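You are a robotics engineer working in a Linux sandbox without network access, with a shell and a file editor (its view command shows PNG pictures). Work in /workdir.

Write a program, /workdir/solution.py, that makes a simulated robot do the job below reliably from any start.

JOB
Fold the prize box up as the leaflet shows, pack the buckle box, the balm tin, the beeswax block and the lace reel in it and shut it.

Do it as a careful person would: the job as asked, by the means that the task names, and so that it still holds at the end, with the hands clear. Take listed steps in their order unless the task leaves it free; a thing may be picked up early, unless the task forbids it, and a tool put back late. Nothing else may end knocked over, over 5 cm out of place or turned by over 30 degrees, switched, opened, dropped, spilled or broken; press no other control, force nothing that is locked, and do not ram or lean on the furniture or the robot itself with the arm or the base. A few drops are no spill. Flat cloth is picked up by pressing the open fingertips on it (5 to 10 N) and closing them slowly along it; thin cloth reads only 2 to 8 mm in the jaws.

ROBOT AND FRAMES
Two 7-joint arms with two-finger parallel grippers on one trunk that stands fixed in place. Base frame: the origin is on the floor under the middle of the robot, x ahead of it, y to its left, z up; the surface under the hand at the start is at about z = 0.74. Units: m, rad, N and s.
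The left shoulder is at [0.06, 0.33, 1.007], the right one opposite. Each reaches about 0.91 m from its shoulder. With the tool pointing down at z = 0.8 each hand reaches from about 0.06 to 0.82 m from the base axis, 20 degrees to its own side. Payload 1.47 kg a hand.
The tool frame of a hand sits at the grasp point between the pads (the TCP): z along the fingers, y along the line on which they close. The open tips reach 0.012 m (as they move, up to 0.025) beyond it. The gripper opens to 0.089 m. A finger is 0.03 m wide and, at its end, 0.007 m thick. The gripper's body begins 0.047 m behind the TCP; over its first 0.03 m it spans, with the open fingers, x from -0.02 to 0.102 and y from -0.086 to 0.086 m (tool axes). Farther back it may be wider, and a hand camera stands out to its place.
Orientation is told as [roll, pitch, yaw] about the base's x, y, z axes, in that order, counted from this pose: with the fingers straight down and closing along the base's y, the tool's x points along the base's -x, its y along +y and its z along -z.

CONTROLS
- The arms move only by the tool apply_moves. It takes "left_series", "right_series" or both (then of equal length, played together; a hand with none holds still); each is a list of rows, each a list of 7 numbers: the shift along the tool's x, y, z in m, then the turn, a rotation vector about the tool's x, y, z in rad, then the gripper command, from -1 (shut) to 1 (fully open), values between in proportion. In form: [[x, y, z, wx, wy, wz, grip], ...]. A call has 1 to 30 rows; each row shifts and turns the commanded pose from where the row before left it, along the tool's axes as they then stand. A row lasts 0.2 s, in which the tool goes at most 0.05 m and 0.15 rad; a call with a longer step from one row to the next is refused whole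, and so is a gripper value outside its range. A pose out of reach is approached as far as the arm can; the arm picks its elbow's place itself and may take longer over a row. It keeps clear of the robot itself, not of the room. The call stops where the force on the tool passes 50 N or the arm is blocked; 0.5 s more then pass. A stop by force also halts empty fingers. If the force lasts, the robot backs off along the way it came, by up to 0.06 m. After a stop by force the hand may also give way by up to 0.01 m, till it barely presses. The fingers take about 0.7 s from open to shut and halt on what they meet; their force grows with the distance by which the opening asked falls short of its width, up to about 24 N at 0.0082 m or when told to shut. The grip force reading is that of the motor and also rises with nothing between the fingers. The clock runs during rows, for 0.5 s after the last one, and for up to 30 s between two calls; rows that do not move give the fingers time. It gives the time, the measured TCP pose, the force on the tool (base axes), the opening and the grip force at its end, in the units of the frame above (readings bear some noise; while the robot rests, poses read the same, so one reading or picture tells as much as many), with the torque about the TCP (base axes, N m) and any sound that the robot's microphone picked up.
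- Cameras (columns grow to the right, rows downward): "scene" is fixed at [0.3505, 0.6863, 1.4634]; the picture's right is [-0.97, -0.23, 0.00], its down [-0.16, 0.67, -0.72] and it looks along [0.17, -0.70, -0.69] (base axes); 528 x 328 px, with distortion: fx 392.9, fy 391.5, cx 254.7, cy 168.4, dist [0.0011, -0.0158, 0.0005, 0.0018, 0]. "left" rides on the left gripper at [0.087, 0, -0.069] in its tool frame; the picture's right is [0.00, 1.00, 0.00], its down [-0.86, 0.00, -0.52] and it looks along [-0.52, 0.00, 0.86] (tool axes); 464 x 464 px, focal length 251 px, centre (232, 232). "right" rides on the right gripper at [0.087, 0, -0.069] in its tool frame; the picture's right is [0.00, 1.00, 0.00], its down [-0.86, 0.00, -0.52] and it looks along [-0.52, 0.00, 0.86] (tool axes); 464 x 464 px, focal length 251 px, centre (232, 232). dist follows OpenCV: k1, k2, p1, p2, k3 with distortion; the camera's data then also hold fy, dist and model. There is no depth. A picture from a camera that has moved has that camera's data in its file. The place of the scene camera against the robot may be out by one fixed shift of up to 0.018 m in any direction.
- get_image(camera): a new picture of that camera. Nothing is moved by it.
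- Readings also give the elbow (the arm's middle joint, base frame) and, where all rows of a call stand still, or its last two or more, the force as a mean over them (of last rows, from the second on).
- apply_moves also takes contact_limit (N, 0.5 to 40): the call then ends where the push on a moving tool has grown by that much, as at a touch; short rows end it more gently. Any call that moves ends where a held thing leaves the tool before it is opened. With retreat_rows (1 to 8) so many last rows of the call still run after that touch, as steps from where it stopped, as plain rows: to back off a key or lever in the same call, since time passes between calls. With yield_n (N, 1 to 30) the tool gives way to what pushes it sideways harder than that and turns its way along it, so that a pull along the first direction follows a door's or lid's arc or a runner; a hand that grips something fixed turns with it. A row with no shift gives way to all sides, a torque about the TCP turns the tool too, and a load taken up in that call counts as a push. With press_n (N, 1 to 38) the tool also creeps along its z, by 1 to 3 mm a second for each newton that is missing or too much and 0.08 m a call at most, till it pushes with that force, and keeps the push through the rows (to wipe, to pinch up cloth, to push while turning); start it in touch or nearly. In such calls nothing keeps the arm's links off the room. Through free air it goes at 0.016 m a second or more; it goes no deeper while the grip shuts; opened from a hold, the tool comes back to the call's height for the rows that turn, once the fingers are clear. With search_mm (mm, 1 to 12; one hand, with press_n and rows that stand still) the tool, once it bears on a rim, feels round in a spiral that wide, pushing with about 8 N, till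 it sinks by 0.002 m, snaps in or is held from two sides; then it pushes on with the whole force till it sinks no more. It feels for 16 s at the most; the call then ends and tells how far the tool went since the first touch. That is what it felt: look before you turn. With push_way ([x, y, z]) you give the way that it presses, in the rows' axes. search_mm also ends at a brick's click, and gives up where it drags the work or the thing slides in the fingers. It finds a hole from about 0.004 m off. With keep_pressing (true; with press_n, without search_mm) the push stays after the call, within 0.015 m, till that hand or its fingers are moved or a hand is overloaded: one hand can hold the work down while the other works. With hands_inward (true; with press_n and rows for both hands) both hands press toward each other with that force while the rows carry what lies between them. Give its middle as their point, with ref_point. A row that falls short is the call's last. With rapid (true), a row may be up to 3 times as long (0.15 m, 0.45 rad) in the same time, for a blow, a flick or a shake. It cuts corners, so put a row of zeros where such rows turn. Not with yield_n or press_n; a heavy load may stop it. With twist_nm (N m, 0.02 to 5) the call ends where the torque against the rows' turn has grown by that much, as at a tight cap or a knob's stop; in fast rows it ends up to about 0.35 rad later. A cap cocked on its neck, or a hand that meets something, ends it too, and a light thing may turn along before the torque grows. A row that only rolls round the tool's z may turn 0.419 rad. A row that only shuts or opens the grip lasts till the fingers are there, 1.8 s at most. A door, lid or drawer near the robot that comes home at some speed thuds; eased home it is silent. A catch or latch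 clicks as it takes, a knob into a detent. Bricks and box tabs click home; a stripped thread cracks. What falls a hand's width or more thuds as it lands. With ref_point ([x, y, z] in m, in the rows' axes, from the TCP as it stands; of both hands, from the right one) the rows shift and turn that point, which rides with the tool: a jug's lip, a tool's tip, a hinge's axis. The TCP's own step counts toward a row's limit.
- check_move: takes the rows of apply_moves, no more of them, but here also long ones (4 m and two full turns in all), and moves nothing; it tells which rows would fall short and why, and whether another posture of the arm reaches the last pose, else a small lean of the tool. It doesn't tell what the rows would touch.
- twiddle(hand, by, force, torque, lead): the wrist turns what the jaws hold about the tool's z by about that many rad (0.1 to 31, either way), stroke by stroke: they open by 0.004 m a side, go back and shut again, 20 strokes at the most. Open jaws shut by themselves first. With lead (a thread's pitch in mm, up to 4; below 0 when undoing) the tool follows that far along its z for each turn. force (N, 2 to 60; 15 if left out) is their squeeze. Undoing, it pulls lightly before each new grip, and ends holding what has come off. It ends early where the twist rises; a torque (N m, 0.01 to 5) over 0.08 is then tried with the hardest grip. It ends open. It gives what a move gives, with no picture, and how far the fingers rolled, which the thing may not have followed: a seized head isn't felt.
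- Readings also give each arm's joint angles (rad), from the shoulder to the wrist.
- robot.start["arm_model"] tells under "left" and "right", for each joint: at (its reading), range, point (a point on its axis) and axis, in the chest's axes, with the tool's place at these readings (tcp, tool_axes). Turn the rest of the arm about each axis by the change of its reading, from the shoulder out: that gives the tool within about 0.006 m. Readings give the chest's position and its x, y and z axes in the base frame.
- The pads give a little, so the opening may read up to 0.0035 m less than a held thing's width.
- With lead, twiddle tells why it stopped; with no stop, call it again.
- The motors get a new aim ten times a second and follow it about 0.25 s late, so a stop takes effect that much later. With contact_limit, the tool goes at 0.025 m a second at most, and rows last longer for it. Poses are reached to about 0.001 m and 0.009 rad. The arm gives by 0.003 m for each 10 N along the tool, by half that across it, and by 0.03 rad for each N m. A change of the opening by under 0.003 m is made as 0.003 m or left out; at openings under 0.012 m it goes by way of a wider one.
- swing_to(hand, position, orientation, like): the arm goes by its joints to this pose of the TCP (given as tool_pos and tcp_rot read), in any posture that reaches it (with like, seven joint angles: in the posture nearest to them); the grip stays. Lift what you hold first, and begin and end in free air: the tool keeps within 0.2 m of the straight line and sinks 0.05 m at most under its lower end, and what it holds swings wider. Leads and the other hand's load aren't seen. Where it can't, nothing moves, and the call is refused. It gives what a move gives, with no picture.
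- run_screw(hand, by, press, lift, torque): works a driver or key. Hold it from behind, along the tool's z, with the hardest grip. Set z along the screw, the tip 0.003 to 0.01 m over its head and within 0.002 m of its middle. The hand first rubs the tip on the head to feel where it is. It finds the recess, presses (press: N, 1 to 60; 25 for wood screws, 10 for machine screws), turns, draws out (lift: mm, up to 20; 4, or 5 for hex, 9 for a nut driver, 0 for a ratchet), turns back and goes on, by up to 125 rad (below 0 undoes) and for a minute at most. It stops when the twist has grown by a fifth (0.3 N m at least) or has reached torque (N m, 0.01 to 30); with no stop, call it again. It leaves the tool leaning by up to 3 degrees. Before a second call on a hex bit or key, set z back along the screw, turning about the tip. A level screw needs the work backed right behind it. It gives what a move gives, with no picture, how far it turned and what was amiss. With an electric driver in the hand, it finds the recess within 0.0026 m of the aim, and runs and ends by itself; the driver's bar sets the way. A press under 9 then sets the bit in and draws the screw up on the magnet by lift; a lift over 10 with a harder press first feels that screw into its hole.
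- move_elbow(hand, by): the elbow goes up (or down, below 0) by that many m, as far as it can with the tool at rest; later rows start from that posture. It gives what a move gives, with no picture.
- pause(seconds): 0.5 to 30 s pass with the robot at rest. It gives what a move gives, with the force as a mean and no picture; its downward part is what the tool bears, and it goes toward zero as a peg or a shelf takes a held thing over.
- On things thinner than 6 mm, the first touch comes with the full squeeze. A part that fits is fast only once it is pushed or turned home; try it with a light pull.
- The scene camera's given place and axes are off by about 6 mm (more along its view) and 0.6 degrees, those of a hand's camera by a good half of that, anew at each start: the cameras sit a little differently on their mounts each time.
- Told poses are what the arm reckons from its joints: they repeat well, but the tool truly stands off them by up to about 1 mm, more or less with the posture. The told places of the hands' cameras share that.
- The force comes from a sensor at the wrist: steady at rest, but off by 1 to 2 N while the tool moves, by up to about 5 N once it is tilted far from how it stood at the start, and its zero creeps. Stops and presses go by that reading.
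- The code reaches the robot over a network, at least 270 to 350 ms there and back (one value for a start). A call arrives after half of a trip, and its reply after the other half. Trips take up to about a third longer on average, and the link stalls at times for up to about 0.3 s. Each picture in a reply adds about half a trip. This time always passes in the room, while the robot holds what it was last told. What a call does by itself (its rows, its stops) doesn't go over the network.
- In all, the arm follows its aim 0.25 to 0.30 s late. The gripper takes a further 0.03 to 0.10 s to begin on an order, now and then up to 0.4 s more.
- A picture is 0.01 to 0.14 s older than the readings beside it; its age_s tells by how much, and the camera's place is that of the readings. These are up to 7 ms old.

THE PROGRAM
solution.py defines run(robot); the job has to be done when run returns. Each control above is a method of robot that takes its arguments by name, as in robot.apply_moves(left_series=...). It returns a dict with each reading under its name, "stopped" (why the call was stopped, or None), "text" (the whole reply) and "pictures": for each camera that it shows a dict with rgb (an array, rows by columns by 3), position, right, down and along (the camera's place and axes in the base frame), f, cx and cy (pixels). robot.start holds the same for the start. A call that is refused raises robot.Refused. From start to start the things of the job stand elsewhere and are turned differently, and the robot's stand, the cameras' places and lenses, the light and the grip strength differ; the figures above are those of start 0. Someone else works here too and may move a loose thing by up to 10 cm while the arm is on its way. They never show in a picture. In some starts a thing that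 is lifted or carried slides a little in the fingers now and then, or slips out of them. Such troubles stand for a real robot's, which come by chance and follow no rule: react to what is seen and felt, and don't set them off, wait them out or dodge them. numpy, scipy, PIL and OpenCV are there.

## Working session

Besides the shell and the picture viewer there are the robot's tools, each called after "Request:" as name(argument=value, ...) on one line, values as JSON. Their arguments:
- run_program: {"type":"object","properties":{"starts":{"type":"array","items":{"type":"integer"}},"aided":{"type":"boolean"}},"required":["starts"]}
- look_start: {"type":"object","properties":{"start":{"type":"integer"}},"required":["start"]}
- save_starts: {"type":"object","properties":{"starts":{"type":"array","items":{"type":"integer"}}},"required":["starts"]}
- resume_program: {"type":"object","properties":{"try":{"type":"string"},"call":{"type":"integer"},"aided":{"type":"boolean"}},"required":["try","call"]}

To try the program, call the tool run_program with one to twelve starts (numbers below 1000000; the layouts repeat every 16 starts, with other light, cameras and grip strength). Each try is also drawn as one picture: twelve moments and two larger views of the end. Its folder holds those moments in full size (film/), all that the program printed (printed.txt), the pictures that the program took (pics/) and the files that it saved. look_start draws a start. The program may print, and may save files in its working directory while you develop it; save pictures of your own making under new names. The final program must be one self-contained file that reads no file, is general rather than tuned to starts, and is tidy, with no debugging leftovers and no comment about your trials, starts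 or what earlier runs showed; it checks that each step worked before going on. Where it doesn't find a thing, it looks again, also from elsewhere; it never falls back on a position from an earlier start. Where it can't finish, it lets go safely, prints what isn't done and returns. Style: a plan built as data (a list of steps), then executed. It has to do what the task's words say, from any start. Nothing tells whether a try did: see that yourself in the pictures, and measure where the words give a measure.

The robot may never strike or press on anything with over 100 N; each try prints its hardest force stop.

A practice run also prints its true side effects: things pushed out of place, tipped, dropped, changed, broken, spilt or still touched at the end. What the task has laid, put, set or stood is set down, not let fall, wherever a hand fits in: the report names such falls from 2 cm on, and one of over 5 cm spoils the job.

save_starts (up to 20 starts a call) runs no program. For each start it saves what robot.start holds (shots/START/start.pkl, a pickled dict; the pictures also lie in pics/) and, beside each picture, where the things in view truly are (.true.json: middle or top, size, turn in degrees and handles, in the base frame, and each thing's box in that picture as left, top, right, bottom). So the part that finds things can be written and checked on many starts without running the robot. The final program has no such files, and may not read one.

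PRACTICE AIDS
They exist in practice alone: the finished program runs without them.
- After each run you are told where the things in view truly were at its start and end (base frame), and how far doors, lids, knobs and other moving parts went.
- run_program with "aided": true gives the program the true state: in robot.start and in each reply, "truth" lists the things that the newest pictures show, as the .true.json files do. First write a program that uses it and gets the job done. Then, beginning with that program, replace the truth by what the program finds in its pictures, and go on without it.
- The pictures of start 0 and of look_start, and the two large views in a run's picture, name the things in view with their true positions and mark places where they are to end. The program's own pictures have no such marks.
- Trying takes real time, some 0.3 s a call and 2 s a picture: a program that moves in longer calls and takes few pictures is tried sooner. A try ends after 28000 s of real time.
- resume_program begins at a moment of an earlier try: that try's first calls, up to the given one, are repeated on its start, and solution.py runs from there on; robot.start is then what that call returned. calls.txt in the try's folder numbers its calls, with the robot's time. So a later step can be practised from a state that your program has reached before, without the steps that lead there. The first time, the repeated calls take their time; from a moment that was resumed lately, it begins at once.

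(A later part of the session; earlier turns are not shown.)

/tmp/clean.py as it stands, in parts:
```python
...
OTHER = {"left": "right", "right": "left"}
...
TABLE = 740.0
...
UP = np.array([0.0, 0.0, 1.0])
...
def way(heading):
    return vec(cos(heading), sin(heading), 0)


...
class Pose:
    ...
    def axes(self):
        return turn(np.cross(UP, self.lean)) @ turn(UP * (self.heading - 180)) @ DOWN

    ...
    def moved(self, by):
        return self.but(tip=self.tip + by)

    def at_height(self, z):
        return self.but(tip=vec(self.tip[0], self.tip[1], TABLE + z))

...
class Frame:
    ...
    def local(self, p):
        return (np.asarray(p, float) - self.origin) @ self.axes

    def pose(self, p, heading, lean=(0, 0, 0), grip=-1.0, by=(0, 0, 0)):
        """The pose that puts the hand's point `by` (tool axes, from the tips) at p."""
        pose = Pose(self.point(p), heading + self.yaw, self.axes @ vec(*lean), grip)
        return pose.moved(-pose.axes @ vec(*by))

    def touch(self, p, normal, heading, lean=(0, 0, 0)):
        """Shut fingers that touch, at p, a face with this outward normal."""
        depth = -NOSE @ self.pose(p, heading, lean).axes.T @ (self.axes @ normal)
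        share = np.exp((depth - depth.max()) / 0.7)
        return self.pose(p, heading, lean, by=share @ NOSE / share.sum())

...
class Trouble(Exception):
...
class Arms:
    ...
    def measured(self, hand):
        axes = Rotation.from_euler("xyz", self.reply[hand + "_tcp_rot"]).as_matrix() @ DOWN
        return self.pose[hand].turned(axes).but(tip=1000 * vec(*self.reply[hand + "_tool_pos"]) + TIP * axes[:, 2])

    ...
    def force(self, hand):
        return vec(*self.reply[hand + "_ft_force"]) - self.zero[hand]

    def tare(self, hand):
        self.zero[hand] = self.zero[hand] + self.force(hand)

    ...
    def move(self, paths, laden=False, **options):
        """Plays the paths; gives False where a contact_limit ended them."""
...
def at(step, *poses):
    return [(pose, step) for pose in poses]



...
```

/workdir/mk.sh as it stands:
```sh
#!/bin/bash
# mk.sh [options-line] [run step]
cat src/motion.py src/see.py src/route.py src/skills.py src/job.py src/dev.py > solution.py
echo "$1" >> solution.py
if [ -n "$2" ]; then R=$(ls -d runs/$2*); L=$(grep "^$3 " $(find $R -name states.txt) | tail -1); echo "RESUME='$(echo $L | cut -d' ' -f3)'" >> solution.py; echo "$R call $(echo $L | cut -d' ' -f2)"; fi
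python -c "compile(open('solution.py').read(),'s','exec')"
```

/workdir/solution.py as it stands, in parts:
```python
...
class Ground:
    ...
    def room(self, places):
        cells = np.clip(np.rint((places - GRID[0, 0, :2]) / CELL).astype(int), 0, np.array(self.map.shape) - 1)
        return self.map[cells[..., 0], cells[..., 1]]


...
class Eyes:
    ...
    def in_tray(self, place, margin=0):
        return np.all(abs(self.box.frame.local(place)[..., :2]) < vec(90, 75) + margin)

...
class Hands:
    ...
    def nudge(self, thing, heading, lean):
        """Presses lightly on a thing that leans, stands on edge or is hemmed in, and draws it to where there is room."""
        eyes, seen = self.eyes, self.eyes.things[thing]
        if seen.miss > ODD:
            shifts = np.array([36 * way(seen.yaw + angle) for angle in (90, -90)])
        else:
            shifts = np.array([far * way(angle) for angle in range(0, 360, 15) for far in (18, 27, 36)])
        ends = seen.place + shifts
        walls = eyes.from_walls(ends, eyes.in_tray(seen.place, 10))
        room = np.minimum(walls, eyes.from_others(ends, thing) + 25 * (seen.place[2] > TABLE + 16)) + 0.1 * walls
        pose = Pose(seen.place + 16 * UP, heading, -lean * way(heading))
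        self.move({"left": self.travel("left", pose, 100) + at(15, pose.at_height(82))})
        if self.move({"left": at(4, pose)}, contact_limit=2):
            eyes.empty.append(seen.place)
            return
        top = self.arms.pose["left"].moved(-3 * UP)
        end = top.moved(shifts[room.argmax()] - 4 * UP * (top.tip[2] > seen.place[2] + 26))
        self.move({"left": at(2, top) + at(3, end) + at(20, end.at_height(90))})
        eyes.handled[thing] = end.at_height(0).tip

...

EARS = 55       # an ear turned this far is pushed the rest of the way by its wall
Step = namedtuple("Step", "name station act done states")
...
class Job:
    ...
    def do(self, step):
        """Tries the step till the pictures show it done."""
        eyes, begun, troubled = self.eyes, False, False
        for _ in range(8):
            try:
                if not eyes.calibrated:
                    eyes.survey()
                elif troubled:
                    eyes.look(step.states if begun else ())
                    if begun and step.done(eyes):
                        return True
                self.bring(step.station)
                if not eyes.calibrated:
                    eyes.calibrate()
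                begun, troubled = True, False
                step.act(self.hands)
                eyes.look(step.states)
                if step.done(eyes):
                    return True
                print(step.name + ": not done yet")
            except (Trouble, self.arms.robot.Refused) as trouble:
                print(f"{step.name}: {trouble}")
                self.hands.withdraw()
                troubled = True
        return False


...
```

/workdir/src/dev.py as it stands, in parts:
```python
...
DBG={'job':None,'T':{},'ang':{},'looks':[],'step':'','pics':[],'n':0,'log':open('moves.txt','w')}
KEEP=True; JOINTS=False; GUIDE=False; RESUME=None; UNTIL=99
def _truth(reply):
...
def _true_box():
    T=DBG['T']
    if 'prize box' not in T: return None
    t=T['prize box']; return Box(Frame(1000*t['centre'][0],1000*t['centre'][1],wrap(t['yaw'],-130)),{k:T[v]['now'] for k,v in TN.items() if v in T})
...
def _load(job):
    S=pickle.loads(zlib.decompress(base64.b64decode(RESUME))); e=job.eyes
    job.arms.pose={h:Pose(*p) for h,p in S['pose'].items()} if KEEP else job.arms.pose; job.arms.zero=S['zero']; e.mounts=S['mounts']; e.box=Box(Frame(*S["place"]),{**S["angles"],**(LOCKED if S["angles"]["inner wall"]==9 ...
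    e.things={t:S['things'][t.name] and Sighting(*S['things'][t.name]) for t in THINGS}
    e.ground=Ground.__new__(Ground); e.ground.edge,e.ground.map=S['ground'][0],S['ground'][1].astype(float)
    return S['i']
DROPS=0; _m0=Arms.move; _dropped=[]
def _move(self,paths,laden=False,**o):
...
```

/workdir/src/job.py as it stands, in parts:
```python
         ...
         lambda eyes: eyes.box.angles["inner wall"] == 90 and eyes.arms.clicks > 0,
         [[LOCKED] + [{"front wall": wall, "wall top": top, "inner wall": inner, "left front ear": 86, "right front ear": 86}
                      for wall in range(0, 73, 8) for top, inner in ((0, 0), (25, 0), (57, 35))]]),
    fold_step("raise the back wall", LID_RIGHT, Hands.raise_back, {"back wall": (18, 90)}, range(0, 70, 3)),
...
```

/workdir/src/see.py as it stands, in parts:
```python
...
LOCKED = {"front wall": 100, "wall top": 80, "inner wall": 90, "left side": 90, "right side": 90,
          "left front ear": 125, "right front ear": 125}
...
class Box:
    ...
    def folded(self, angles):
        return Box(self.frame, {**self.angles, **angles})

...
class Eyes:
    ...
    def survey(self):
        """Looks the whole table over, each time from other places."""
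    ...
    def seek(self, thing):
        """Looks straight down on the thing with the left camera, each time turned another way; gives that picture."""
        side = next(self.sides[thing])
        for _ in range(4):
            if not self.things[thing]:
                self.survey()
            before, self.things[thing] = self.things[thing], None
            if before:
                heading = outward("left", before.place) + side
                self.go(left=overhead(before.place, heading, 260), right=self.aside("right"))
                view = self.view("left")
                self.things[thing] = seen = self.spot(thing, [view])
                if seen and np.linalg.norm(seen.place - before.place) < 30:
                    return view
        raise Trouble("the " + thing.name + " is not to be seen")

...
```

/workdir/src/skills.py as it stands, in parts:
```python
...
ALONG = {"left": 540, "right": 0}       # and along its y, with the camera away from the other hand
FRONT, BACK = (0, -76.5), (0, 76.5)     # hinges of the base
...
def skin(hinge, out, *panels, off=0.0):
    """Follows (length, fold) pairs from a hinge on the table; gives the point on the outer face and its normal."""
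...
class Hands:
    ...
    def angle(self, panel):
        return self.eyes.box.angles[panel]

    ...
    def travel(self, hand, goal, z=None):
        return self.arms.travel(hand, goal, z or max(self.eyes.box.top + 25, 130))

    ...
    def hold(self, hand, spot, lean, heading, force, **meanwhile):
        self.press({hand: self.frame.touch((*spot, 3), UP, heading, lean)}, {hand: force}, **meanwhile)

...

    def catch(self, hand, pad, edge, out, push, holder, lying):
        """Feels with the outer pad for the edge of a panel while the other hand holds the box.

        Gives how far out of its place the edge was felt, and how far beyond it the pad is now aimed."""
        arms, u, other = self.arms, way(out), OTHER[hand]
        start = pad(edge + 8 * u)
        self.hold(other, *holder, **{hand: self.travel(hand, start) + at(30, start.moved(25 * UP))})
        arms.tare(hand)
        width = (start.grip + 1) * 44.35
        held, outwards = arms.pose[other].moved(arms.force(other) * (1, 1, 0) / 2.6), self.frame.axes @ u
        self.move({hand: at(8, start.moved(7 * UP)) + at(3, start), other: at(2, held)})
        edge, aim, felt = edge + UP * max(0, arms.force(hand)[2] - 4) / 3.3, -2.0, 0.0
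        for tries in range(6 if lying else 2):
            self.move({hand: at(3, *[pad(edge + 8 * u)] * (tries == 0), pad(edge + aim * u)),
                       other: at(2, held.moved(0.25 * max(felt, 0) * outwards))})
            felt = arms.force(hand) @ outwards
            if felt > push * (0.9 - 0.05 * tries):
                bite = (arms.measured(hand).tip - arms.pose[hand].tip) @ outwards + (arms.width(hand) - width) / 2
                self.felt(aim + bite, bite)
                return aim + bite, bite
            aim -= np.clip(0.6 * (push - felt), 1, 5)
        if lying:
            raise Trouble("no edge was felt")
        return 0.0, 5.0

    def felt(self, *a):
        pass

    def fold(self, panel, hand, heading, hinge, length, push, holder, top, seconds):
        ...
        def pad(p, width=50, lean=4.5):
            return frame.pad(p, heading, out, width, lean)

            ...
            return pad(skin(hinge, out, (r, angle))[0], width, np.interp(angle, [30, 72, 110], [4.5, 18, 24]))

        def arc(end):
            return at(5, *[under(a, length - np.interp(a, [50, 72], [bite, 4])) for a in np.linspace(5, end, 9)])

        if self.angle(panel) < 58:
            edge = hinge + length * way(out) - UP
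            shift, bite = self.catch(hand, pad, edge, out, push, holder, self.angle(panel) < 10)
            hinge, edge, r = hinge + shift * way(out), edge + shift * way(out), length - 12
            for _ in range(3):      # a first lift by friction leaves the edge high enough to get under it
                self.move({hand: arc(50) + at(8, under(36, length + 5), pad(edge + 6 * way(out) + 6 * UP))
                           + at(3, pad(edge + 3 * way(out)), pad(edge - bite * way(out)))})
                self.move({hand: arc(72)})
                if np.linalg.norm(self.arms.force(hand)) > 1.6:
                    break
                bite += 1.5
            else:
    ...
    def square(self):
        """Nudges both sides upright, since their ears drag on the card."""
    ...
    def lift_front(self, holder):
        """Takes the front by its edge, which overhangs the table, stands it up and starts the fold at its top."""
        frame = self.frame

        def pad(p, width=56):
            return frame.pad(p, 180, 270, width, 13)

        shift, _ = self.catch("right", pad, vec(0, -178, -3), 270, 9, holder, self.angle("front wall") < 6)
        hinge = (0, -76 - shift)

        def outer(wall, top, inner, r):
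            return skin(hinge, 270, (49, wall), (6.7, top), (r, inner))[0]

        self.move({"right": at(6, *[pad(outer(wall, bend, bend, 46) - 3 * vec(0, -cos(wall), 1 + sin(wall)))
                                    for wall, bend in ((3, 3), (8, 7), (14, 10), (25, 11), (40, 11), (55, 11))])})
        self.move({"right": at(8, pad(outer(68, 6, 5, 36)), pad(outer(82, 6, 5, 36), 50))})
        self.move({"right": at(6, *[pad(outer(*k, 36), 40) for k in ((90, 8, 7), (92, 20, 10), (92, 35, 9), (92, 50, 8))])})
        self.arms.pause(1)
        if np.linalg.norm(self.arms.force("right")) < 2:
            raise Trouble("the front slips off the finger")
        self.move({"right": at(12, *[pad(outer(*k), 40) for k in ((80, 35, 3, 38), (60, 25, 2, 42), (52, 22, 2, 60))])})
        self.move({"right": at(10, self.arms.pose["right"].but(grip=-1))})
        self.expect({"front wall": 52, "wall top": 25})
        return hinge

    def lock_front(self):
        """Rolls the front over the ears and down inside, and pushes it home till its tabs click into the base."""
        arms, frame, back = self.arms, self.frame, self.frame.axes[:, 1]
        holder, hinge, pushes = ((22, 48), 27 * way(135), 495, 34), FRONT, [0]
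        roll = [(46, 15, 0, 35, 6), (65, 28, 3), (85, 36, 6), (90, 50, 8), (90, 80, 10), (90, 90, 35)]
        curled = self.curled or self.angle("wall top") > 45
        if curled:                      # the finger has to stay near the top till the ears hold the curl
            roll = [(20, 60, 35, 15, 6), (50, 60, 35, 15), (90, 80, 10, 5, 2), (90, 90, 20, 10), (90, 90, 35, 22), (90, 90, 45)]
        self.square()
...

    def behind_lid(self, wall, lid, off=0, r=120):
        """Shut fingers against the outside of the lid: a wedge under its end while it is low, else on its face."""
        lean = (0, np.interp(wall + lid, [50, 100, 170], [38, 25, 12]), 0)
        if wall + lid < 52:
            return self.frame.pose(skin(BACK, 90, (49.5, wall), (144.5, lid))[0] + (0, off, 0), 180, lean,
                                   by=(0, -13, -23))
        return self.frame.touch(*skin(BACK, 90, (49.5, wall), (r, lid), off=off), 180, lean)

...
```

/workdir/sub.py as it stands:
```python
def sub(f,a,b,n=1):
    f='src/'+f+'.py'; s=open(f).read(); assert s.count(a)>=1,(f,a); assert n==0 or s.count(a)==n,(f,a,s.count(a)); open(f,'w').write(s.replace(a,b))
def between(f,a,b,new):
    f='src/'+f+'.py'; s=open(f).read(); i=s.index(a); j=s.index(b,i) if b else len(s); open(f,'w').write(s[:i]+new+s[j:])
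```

```bash
cd /workdir; cat > ed.py <<'EOF'
from sub import *
between('skills','    def catch(self','    def felt(','''    def catch(self, hand, pad, edge, out, push, holder, lying, on_table=True):
        """Feels with the outer pad for the edge of a panel while the other hand holds the box.

        Gives the shift by which the edge was felt out of its place, and how far beyond it the pad is now aimed."""
        arms, u, other = self.arms, way(out), OTHER[hand]
        start = pad(edge + 8 * u)
        self.hold(other, *holder, **{hand: self.travel(hand, start) + at(30, start.moved(25 * UP))})
        arms.tare(hand)
        width = (start.grip + 1) * 44.35
        held, outwards = arms.pose[other].moved(arms.force(other) * (1, 1, 0) / 2.6), self.frame.axes @ u
        self.move({hand: at(8, start.moved(7 * UP)) + at(3, start), other: at(2, held)})
        rise, aim, felt = 0.0, -2.0, 0.0
        while on_table and rise > -3 and arms.force(hand)[2] < 2:       # off the table the pad rides over the edge
            rise -= 1
            self.move({hand: at(3, start.moved(rise * UP))})
        shift = UP * (rise + max(0, arms.force(hand)[2] - 4) / 3.3)
        for tries in range(6):
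            self.move({hand: at(3, *[pad(edge + shift + 8 * u)] * (tries == 0), pad(edge + shift + aim * u)),
                       other: at(2, held.moved(0.25 * max(felt, 0) * outwards))})
            felt = arms.force(hand) @ outwards
            if felt > push * (0.9 - 0.05 * tries):
                bite = (arms.measured(hand).tip - arms.pose[hand].tip) @ outwards + (arms.width(hand) - width) / 2
                self.felt(aim + bite, bite, shift[2])
                return shift + (aim + bite) * u, bite
            if tries and felt < 2.5 and not lying:
                break
            aim -= np.clip(0.6 * (push - felt), 1, 5)
        if lying:
            raise Trouble("no edge was felt")
        return shift, 5.0

''')
sub('skills','hinge, edge, r = hinge + shift * way(out), edge + shift * way(out), length - 12','hinge, edge, r = hinge + shift * (1, 1, 0), edge + shift, length - 12')
sub('skills','''270, 9, holder, self.angle("front wall") < 6)
        hinge = (0, -76 - shift)''','''270, 9, holder, self.angle("front wall") < 6, False)
        hinge = (0, -76 + shift[1])''')
between('skills','    def lock_front(self','    def behind_lid(','''    def roll_front(self):
        """Rolls the front over the ears and down inside with the right fingers; gives the y of its hinge."""
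        frame, holder, hinge = self.frame, ((22, 48), 27 * way(135), 495, 34), FRONT
        curled = self.curled or self.angle("wall top") > 45
        self.square()
        if self.angle("front wall") < 30 and not curled:
            hinge = self.lift_front(holder)
        else:
            self.hold("left", *holder)

        def on(wall, top, inner, r=35, off=0):
            lean = np.interp(wall + top + inner, [100, 180, 220], [16, 4, -2])
            return frame.touch(*skin((33, hinge[1]), 270, (49, wall), (6.7, top), (r, inner), off=off), 270, lean * way(270))

        def before(wall, off=0):
            x, y, z = skin((33, hinge[1]), 270, (49, wall))[0]
            return frame.touch((x, y - off, max(z - 8, 11)), way(270), 270, 16 * way(270))

        if curled:                      # it has sprung back before: stand its wall up, then go over its top
            roll = [before(10, 14), *map(before, (10, 30, 45, 60, 75, 92)), on(91, 55, 0, -3, -1), on(90, 75, 0, 0, -2),
                    on(90, 88, 10, 5, -2), on(90, 90, 25, 12, -1), on(90, 90, 35, 22), on(90, 90, 45)]
        else:
            roll = [on(46, 15, 0, 35, 6), on(65, 28, 3), on(85, 36, 6), on(90, 50, 8), on(90, 80, 10), on(90, 90, 35)]
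        self.move({"right": self.travel("right", roll[0], 125) + at(20, roll[0])})
        self.move({"right": at(5, *roll[1:], on(90, 90, 55, 42), on(90, 90, 66, 44))})
        return hinge[1]

    def push_front(self, hinge):
        """Pushes the inner wall upright while the left hand holds the box, then seats it by pressing on its top."""
        arms, frame, back = self.arms, self.frame, self.frame.axes[:, 1]
        held, clicks, pushes, gaps = arms.pose["left"], arms.clicks, [], []
        with suppress(Trouble):         # the jolt with which the wall snaps through may end a call
            for i in range(18):
                pushes.append(arms.force("right") @ back)
                gaps.append(frame.local(arms.measured("right").tip)[1] - hinge)
                if pushes[-1] > 36 or max(gaps[-2:]) < 23 or arms.clicks > clicks:
                    break
                rise = 0.7 * np.clip(TABLE + 5 + 0.45 * min(i, 15) - arms.measured("right").tip[2], -3, 3) - 0.3
                share = min(pushes[-1] / 2 + 1, 13) + arms.force("left") @ back         # the table bears the rest
                self.move({"right": at(3, arms.pose["right"].moved(-3 * back + rise * UP)),
                           "left": at(3, arms.pose["left"].moved(np.clip(share / 2, -3, 3) * back))})
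        self.curled |= max(pushes) > 3
        if arms.clicks == clicks and (frame.local(arms.measured("right").tip)[1] - hinge > 31 or max(pushes) < 3):
            raise Trouble("the inner wall does not go home")
        with suppress(Trouble):
            self.move({"right": at(2, arms.pose["right"].at_height(-3)), "left": at(1, arms.pose["left"])})
        self.move({"right": at(3, arms.measured("right").at_height(-1).moved(-4 * back)), "left": at(1, held)})
        seat = frame.touch((-68, frame.local(arms.measured("right").tip)[1] - 19.5, 53), UP, ALONG["left"], (-28, 0, 0))
        self.move({"left": self.travel("left", seat.moved(100 * back), 85) + at(30, seat.at_height(85), seat.moved(14 * UP))
                   + at(4, seat.moved(-3 * UP))})
        for _ in range(6):
            if arms.force("left")[2] < 28:
                self.move({"left": at(3, arms.pose["left"].moved(-3 * UP))})
        for _ in range(6):
            if arms.clicks == clicks and arms.force("right") @ back < 25:
                self.move({"right": at(3, arms.pose["right"].moved(-3 * back))})
        self.move({"left": at(8, seat.at_height(85)), "right": at(2, arms.measured("right").moved(8 * back + 3 * UP))})

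    def lock_front(self):
        """Rolls the front over and pushes it home till its tabs click into the base."""
        try:
            self.push_front(self.roll_front())
        finally:
            if self.arms.clicks:
                self.eyes.box, self.eyes.loose = self.eyes.box.folded(LOCKED), []

''')
sub('job','''[[LOCKED] + [{"front wall": wall, "wall top": top, "inner wall": inner, "left front ear": 86, "right front ear": 86}
                      for wall in range(0, 73, 8) for top, inner in ((0, 0), (25, 0), (57, 35))]]),''','''[[{"front wall": wall, "wall top": top, "inner wall": inner, "left front ear": 86, "right front ear": 86}
           for wall in range(0, 73, 8) for top, inner in ((0, 0), (25, 0), (57, 35), (55, 62))]]),''')
sub('see','''        side = next(self.sides[thing])
        for _ in range(4):
            if not self.things[thing]:
                self.survey()
            before, self.things[thing] = self.things[thing], None
''','''        side, before = next(self.sides[thing]), None
        for _ in range(4):
            if not self.things[thing]:
                self.survey()
            if before and not self.things[thing]:       # it may have been knocked on its edge
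                self.handled.setdefault(thing, before.place)
            before, self.things[thing] = self.things[thing], None
''')
sub('dev','''    return S['i']
''','''    if TRUEBOX: e.box=_true_box(); job.hands.curled=True; e.loose+=['front wall','wall top']
    return S['i']
''')
sub('dev','KEEP=True;','KEEP=True; TRUEBOX=False;')
EOF
python ed.py; bash mk.sh "KEEP=False; TRUEBOX=True; UNTIL=4" 073_start134 4; sed -n 219,223p runs/073_start134/calls.txt | cut -c1-150
```

```text
runs/073_start134 call 128
219 590.1 s apply_moves
220 592.8 s apply_moves
221 593.2 s get_image
222 600.8 s apply_moves
223 603.3 s apply_moves
```

Request:
resume_program(try="073_start134", call=221, aided=true)

```text
start 134: the program ran to its end; ended at 672 s after 32 calls; force stops 1, the hardest at 50 N; side effects: none; picture: runs/074_start134/film.png
truly, at the start (base frame, m): prize box middle [0.367, -0.328, 0.741], turned -153.0 degrees; buckle box middle [0.571, 0.062, 0.762], turned -118.0 degrees; prize box inside top [0.368, -0.33, 0.743], turned -153.0 degrees; balm tin middle [0.474, 0.115, 0.762], turned -118.0 degrees; beeswax block middle [0.427, 0.027, 0.761], turned -118.0 degrees; lace reel middle [0.524, -0.026, 0.762], turned -118.0 degrees; prize box front wall middle [0.321, -0.238, 0.741], turned to -0.0 degrees (shut 90.0, open 0.0); prize box wall top middle [0.308, -0.214, 0.741], turned to -0.0 degrees (shut 90.0, open 0.0); prize box left side middle [0.47, -0.275, 0.741], turned to 0.0 degrees (shut 90.0, open 0.0); prize box left front ear middle [0.423, -0.184, 0.741], turned to -0.0 degrees (shut 90.0, open 0.0); prize box inner wall middle [0.295, -0.189, 0.741], turned to -0.0 degrees (shut 90.0, open 0.0); small prize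 board middle [0.503, 0.042, 0.746], turned -118.0 degrees; prize box back wall middle [0.414, -0.418, 0.741], turned to -0.0 degrees (shut 90.0, open 0.0); prize box right side middle [0.264, -0.382, 0.741], turned to 0.0 degrees (shut 90.0, open 0.0); prize box right front ear middle [0.217, -0.291, 0.741], turned to -0.0 degrees (shut 90.0, open 0.0); prize box left back ear middle [0.516, -0.365, 0.741], turned to 0.0 degrees (shut 90.0, open 0.0)
truly, at the end (base frame, m): prize box middle [0.355, -0.183, 0.742], turned -115.0 degrees; buckle box middle [0.571, 0.062, 0.762], turned -118.0 degrees; prize box inside top [0.357, -0.184, 0.743], turned -115.0 degrees; balm tin middle [0.474, 0.115, 0.762], turned -118.0 degrees; beeswax block middle [0.427, 0.027, 0.761], turned -118.0 degrees; lace reel middle [0.524, -0.026, 0.762], turned -118.0 degrees; prize box left back ear middle [0.451, -0.156, 0.766], turned to 85.4 degrees (shut 90.0, open 0.0); prize box right back ear middle [0.399, -0.274, 0.766], turned to 81.7 degrees (shut 90.0, open 0.0); prize box back wall middle [0.447, -0.225, 0.742], turned to 0.0 degrees (shut 90.0, open 0.0); prize box left side middle [0.394, -0.1, 0.766], turned to 89.4 degrees (shut 90.0, open 0.0); prize box wall top middle [0.288, -0.152, 0.79], turned to 91.1 degrees (shut 90.0, open 0.0); prize box lid middle [0.535, -0.265, 0.741], turned to -0.0 degrees (shut 90.0, open 0.0); small prize board middle [0.503, 0.042, 0.746], turned -118.0 degrees; prize box right side middle [0.317, -0.266, 0.766], turned to 89.4 degrees (shut 90.0, open 0.0); prize box left lid wing middle [0.581, -0.171, 0.742], turned to 0.1 degrees (shut 90.0, open 0.0); prize box inner wall middle [0.292, -0.154, 0.766], turned to 88.1 degrees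 (shut 90.0, open 0.0)
truly, parts that move: prize box front wall turns from 90 (shut) to 0 (open) degrees: -0 at the start, -0 to 91.3 on the way, 89.4 at the end; prize box wall top turns from 90 (shut) to 0 (open) degrees: -0 at the start, -0 to 96.2 on the way, 91.1 at the end; prize box left side turns from 90 (shut) to 0 (open) degrees: 0 at the start, 0 to 151 on the way, 89.4 at the end; prize box left front ear turns from 90 (shut) to 0 (open) degrees: -0 at the start, -46 to 139.2 on the way, 89.6 at the end; prize box inner wall turns from 90 (shut) to 0 (open) degrees: -0 at the start, -0 to 109.7 on the way, 88.1 at the end; prize box back wall turns from 90 (shut) to 0 (open) degrees: -0 at the start, -1.2 to 0.2 on the way, 0 at the end; prize box right side turns from 90 (shut) to 0 (open) degrees: 0 at the start, 0 to 155 on the way, 89.4 at the end; prize box right front ear turns from 90 (shut) to 0 (open) degrees: -0 at the start, -59.7 to 140.3 on the way, 89.6 at the end
   ! push_front 644.6 stopped in row 2 (left hand): the force on the tool passed its limit at 50 N (the readings are from after the stop); the commanded pose is now the measured one
```

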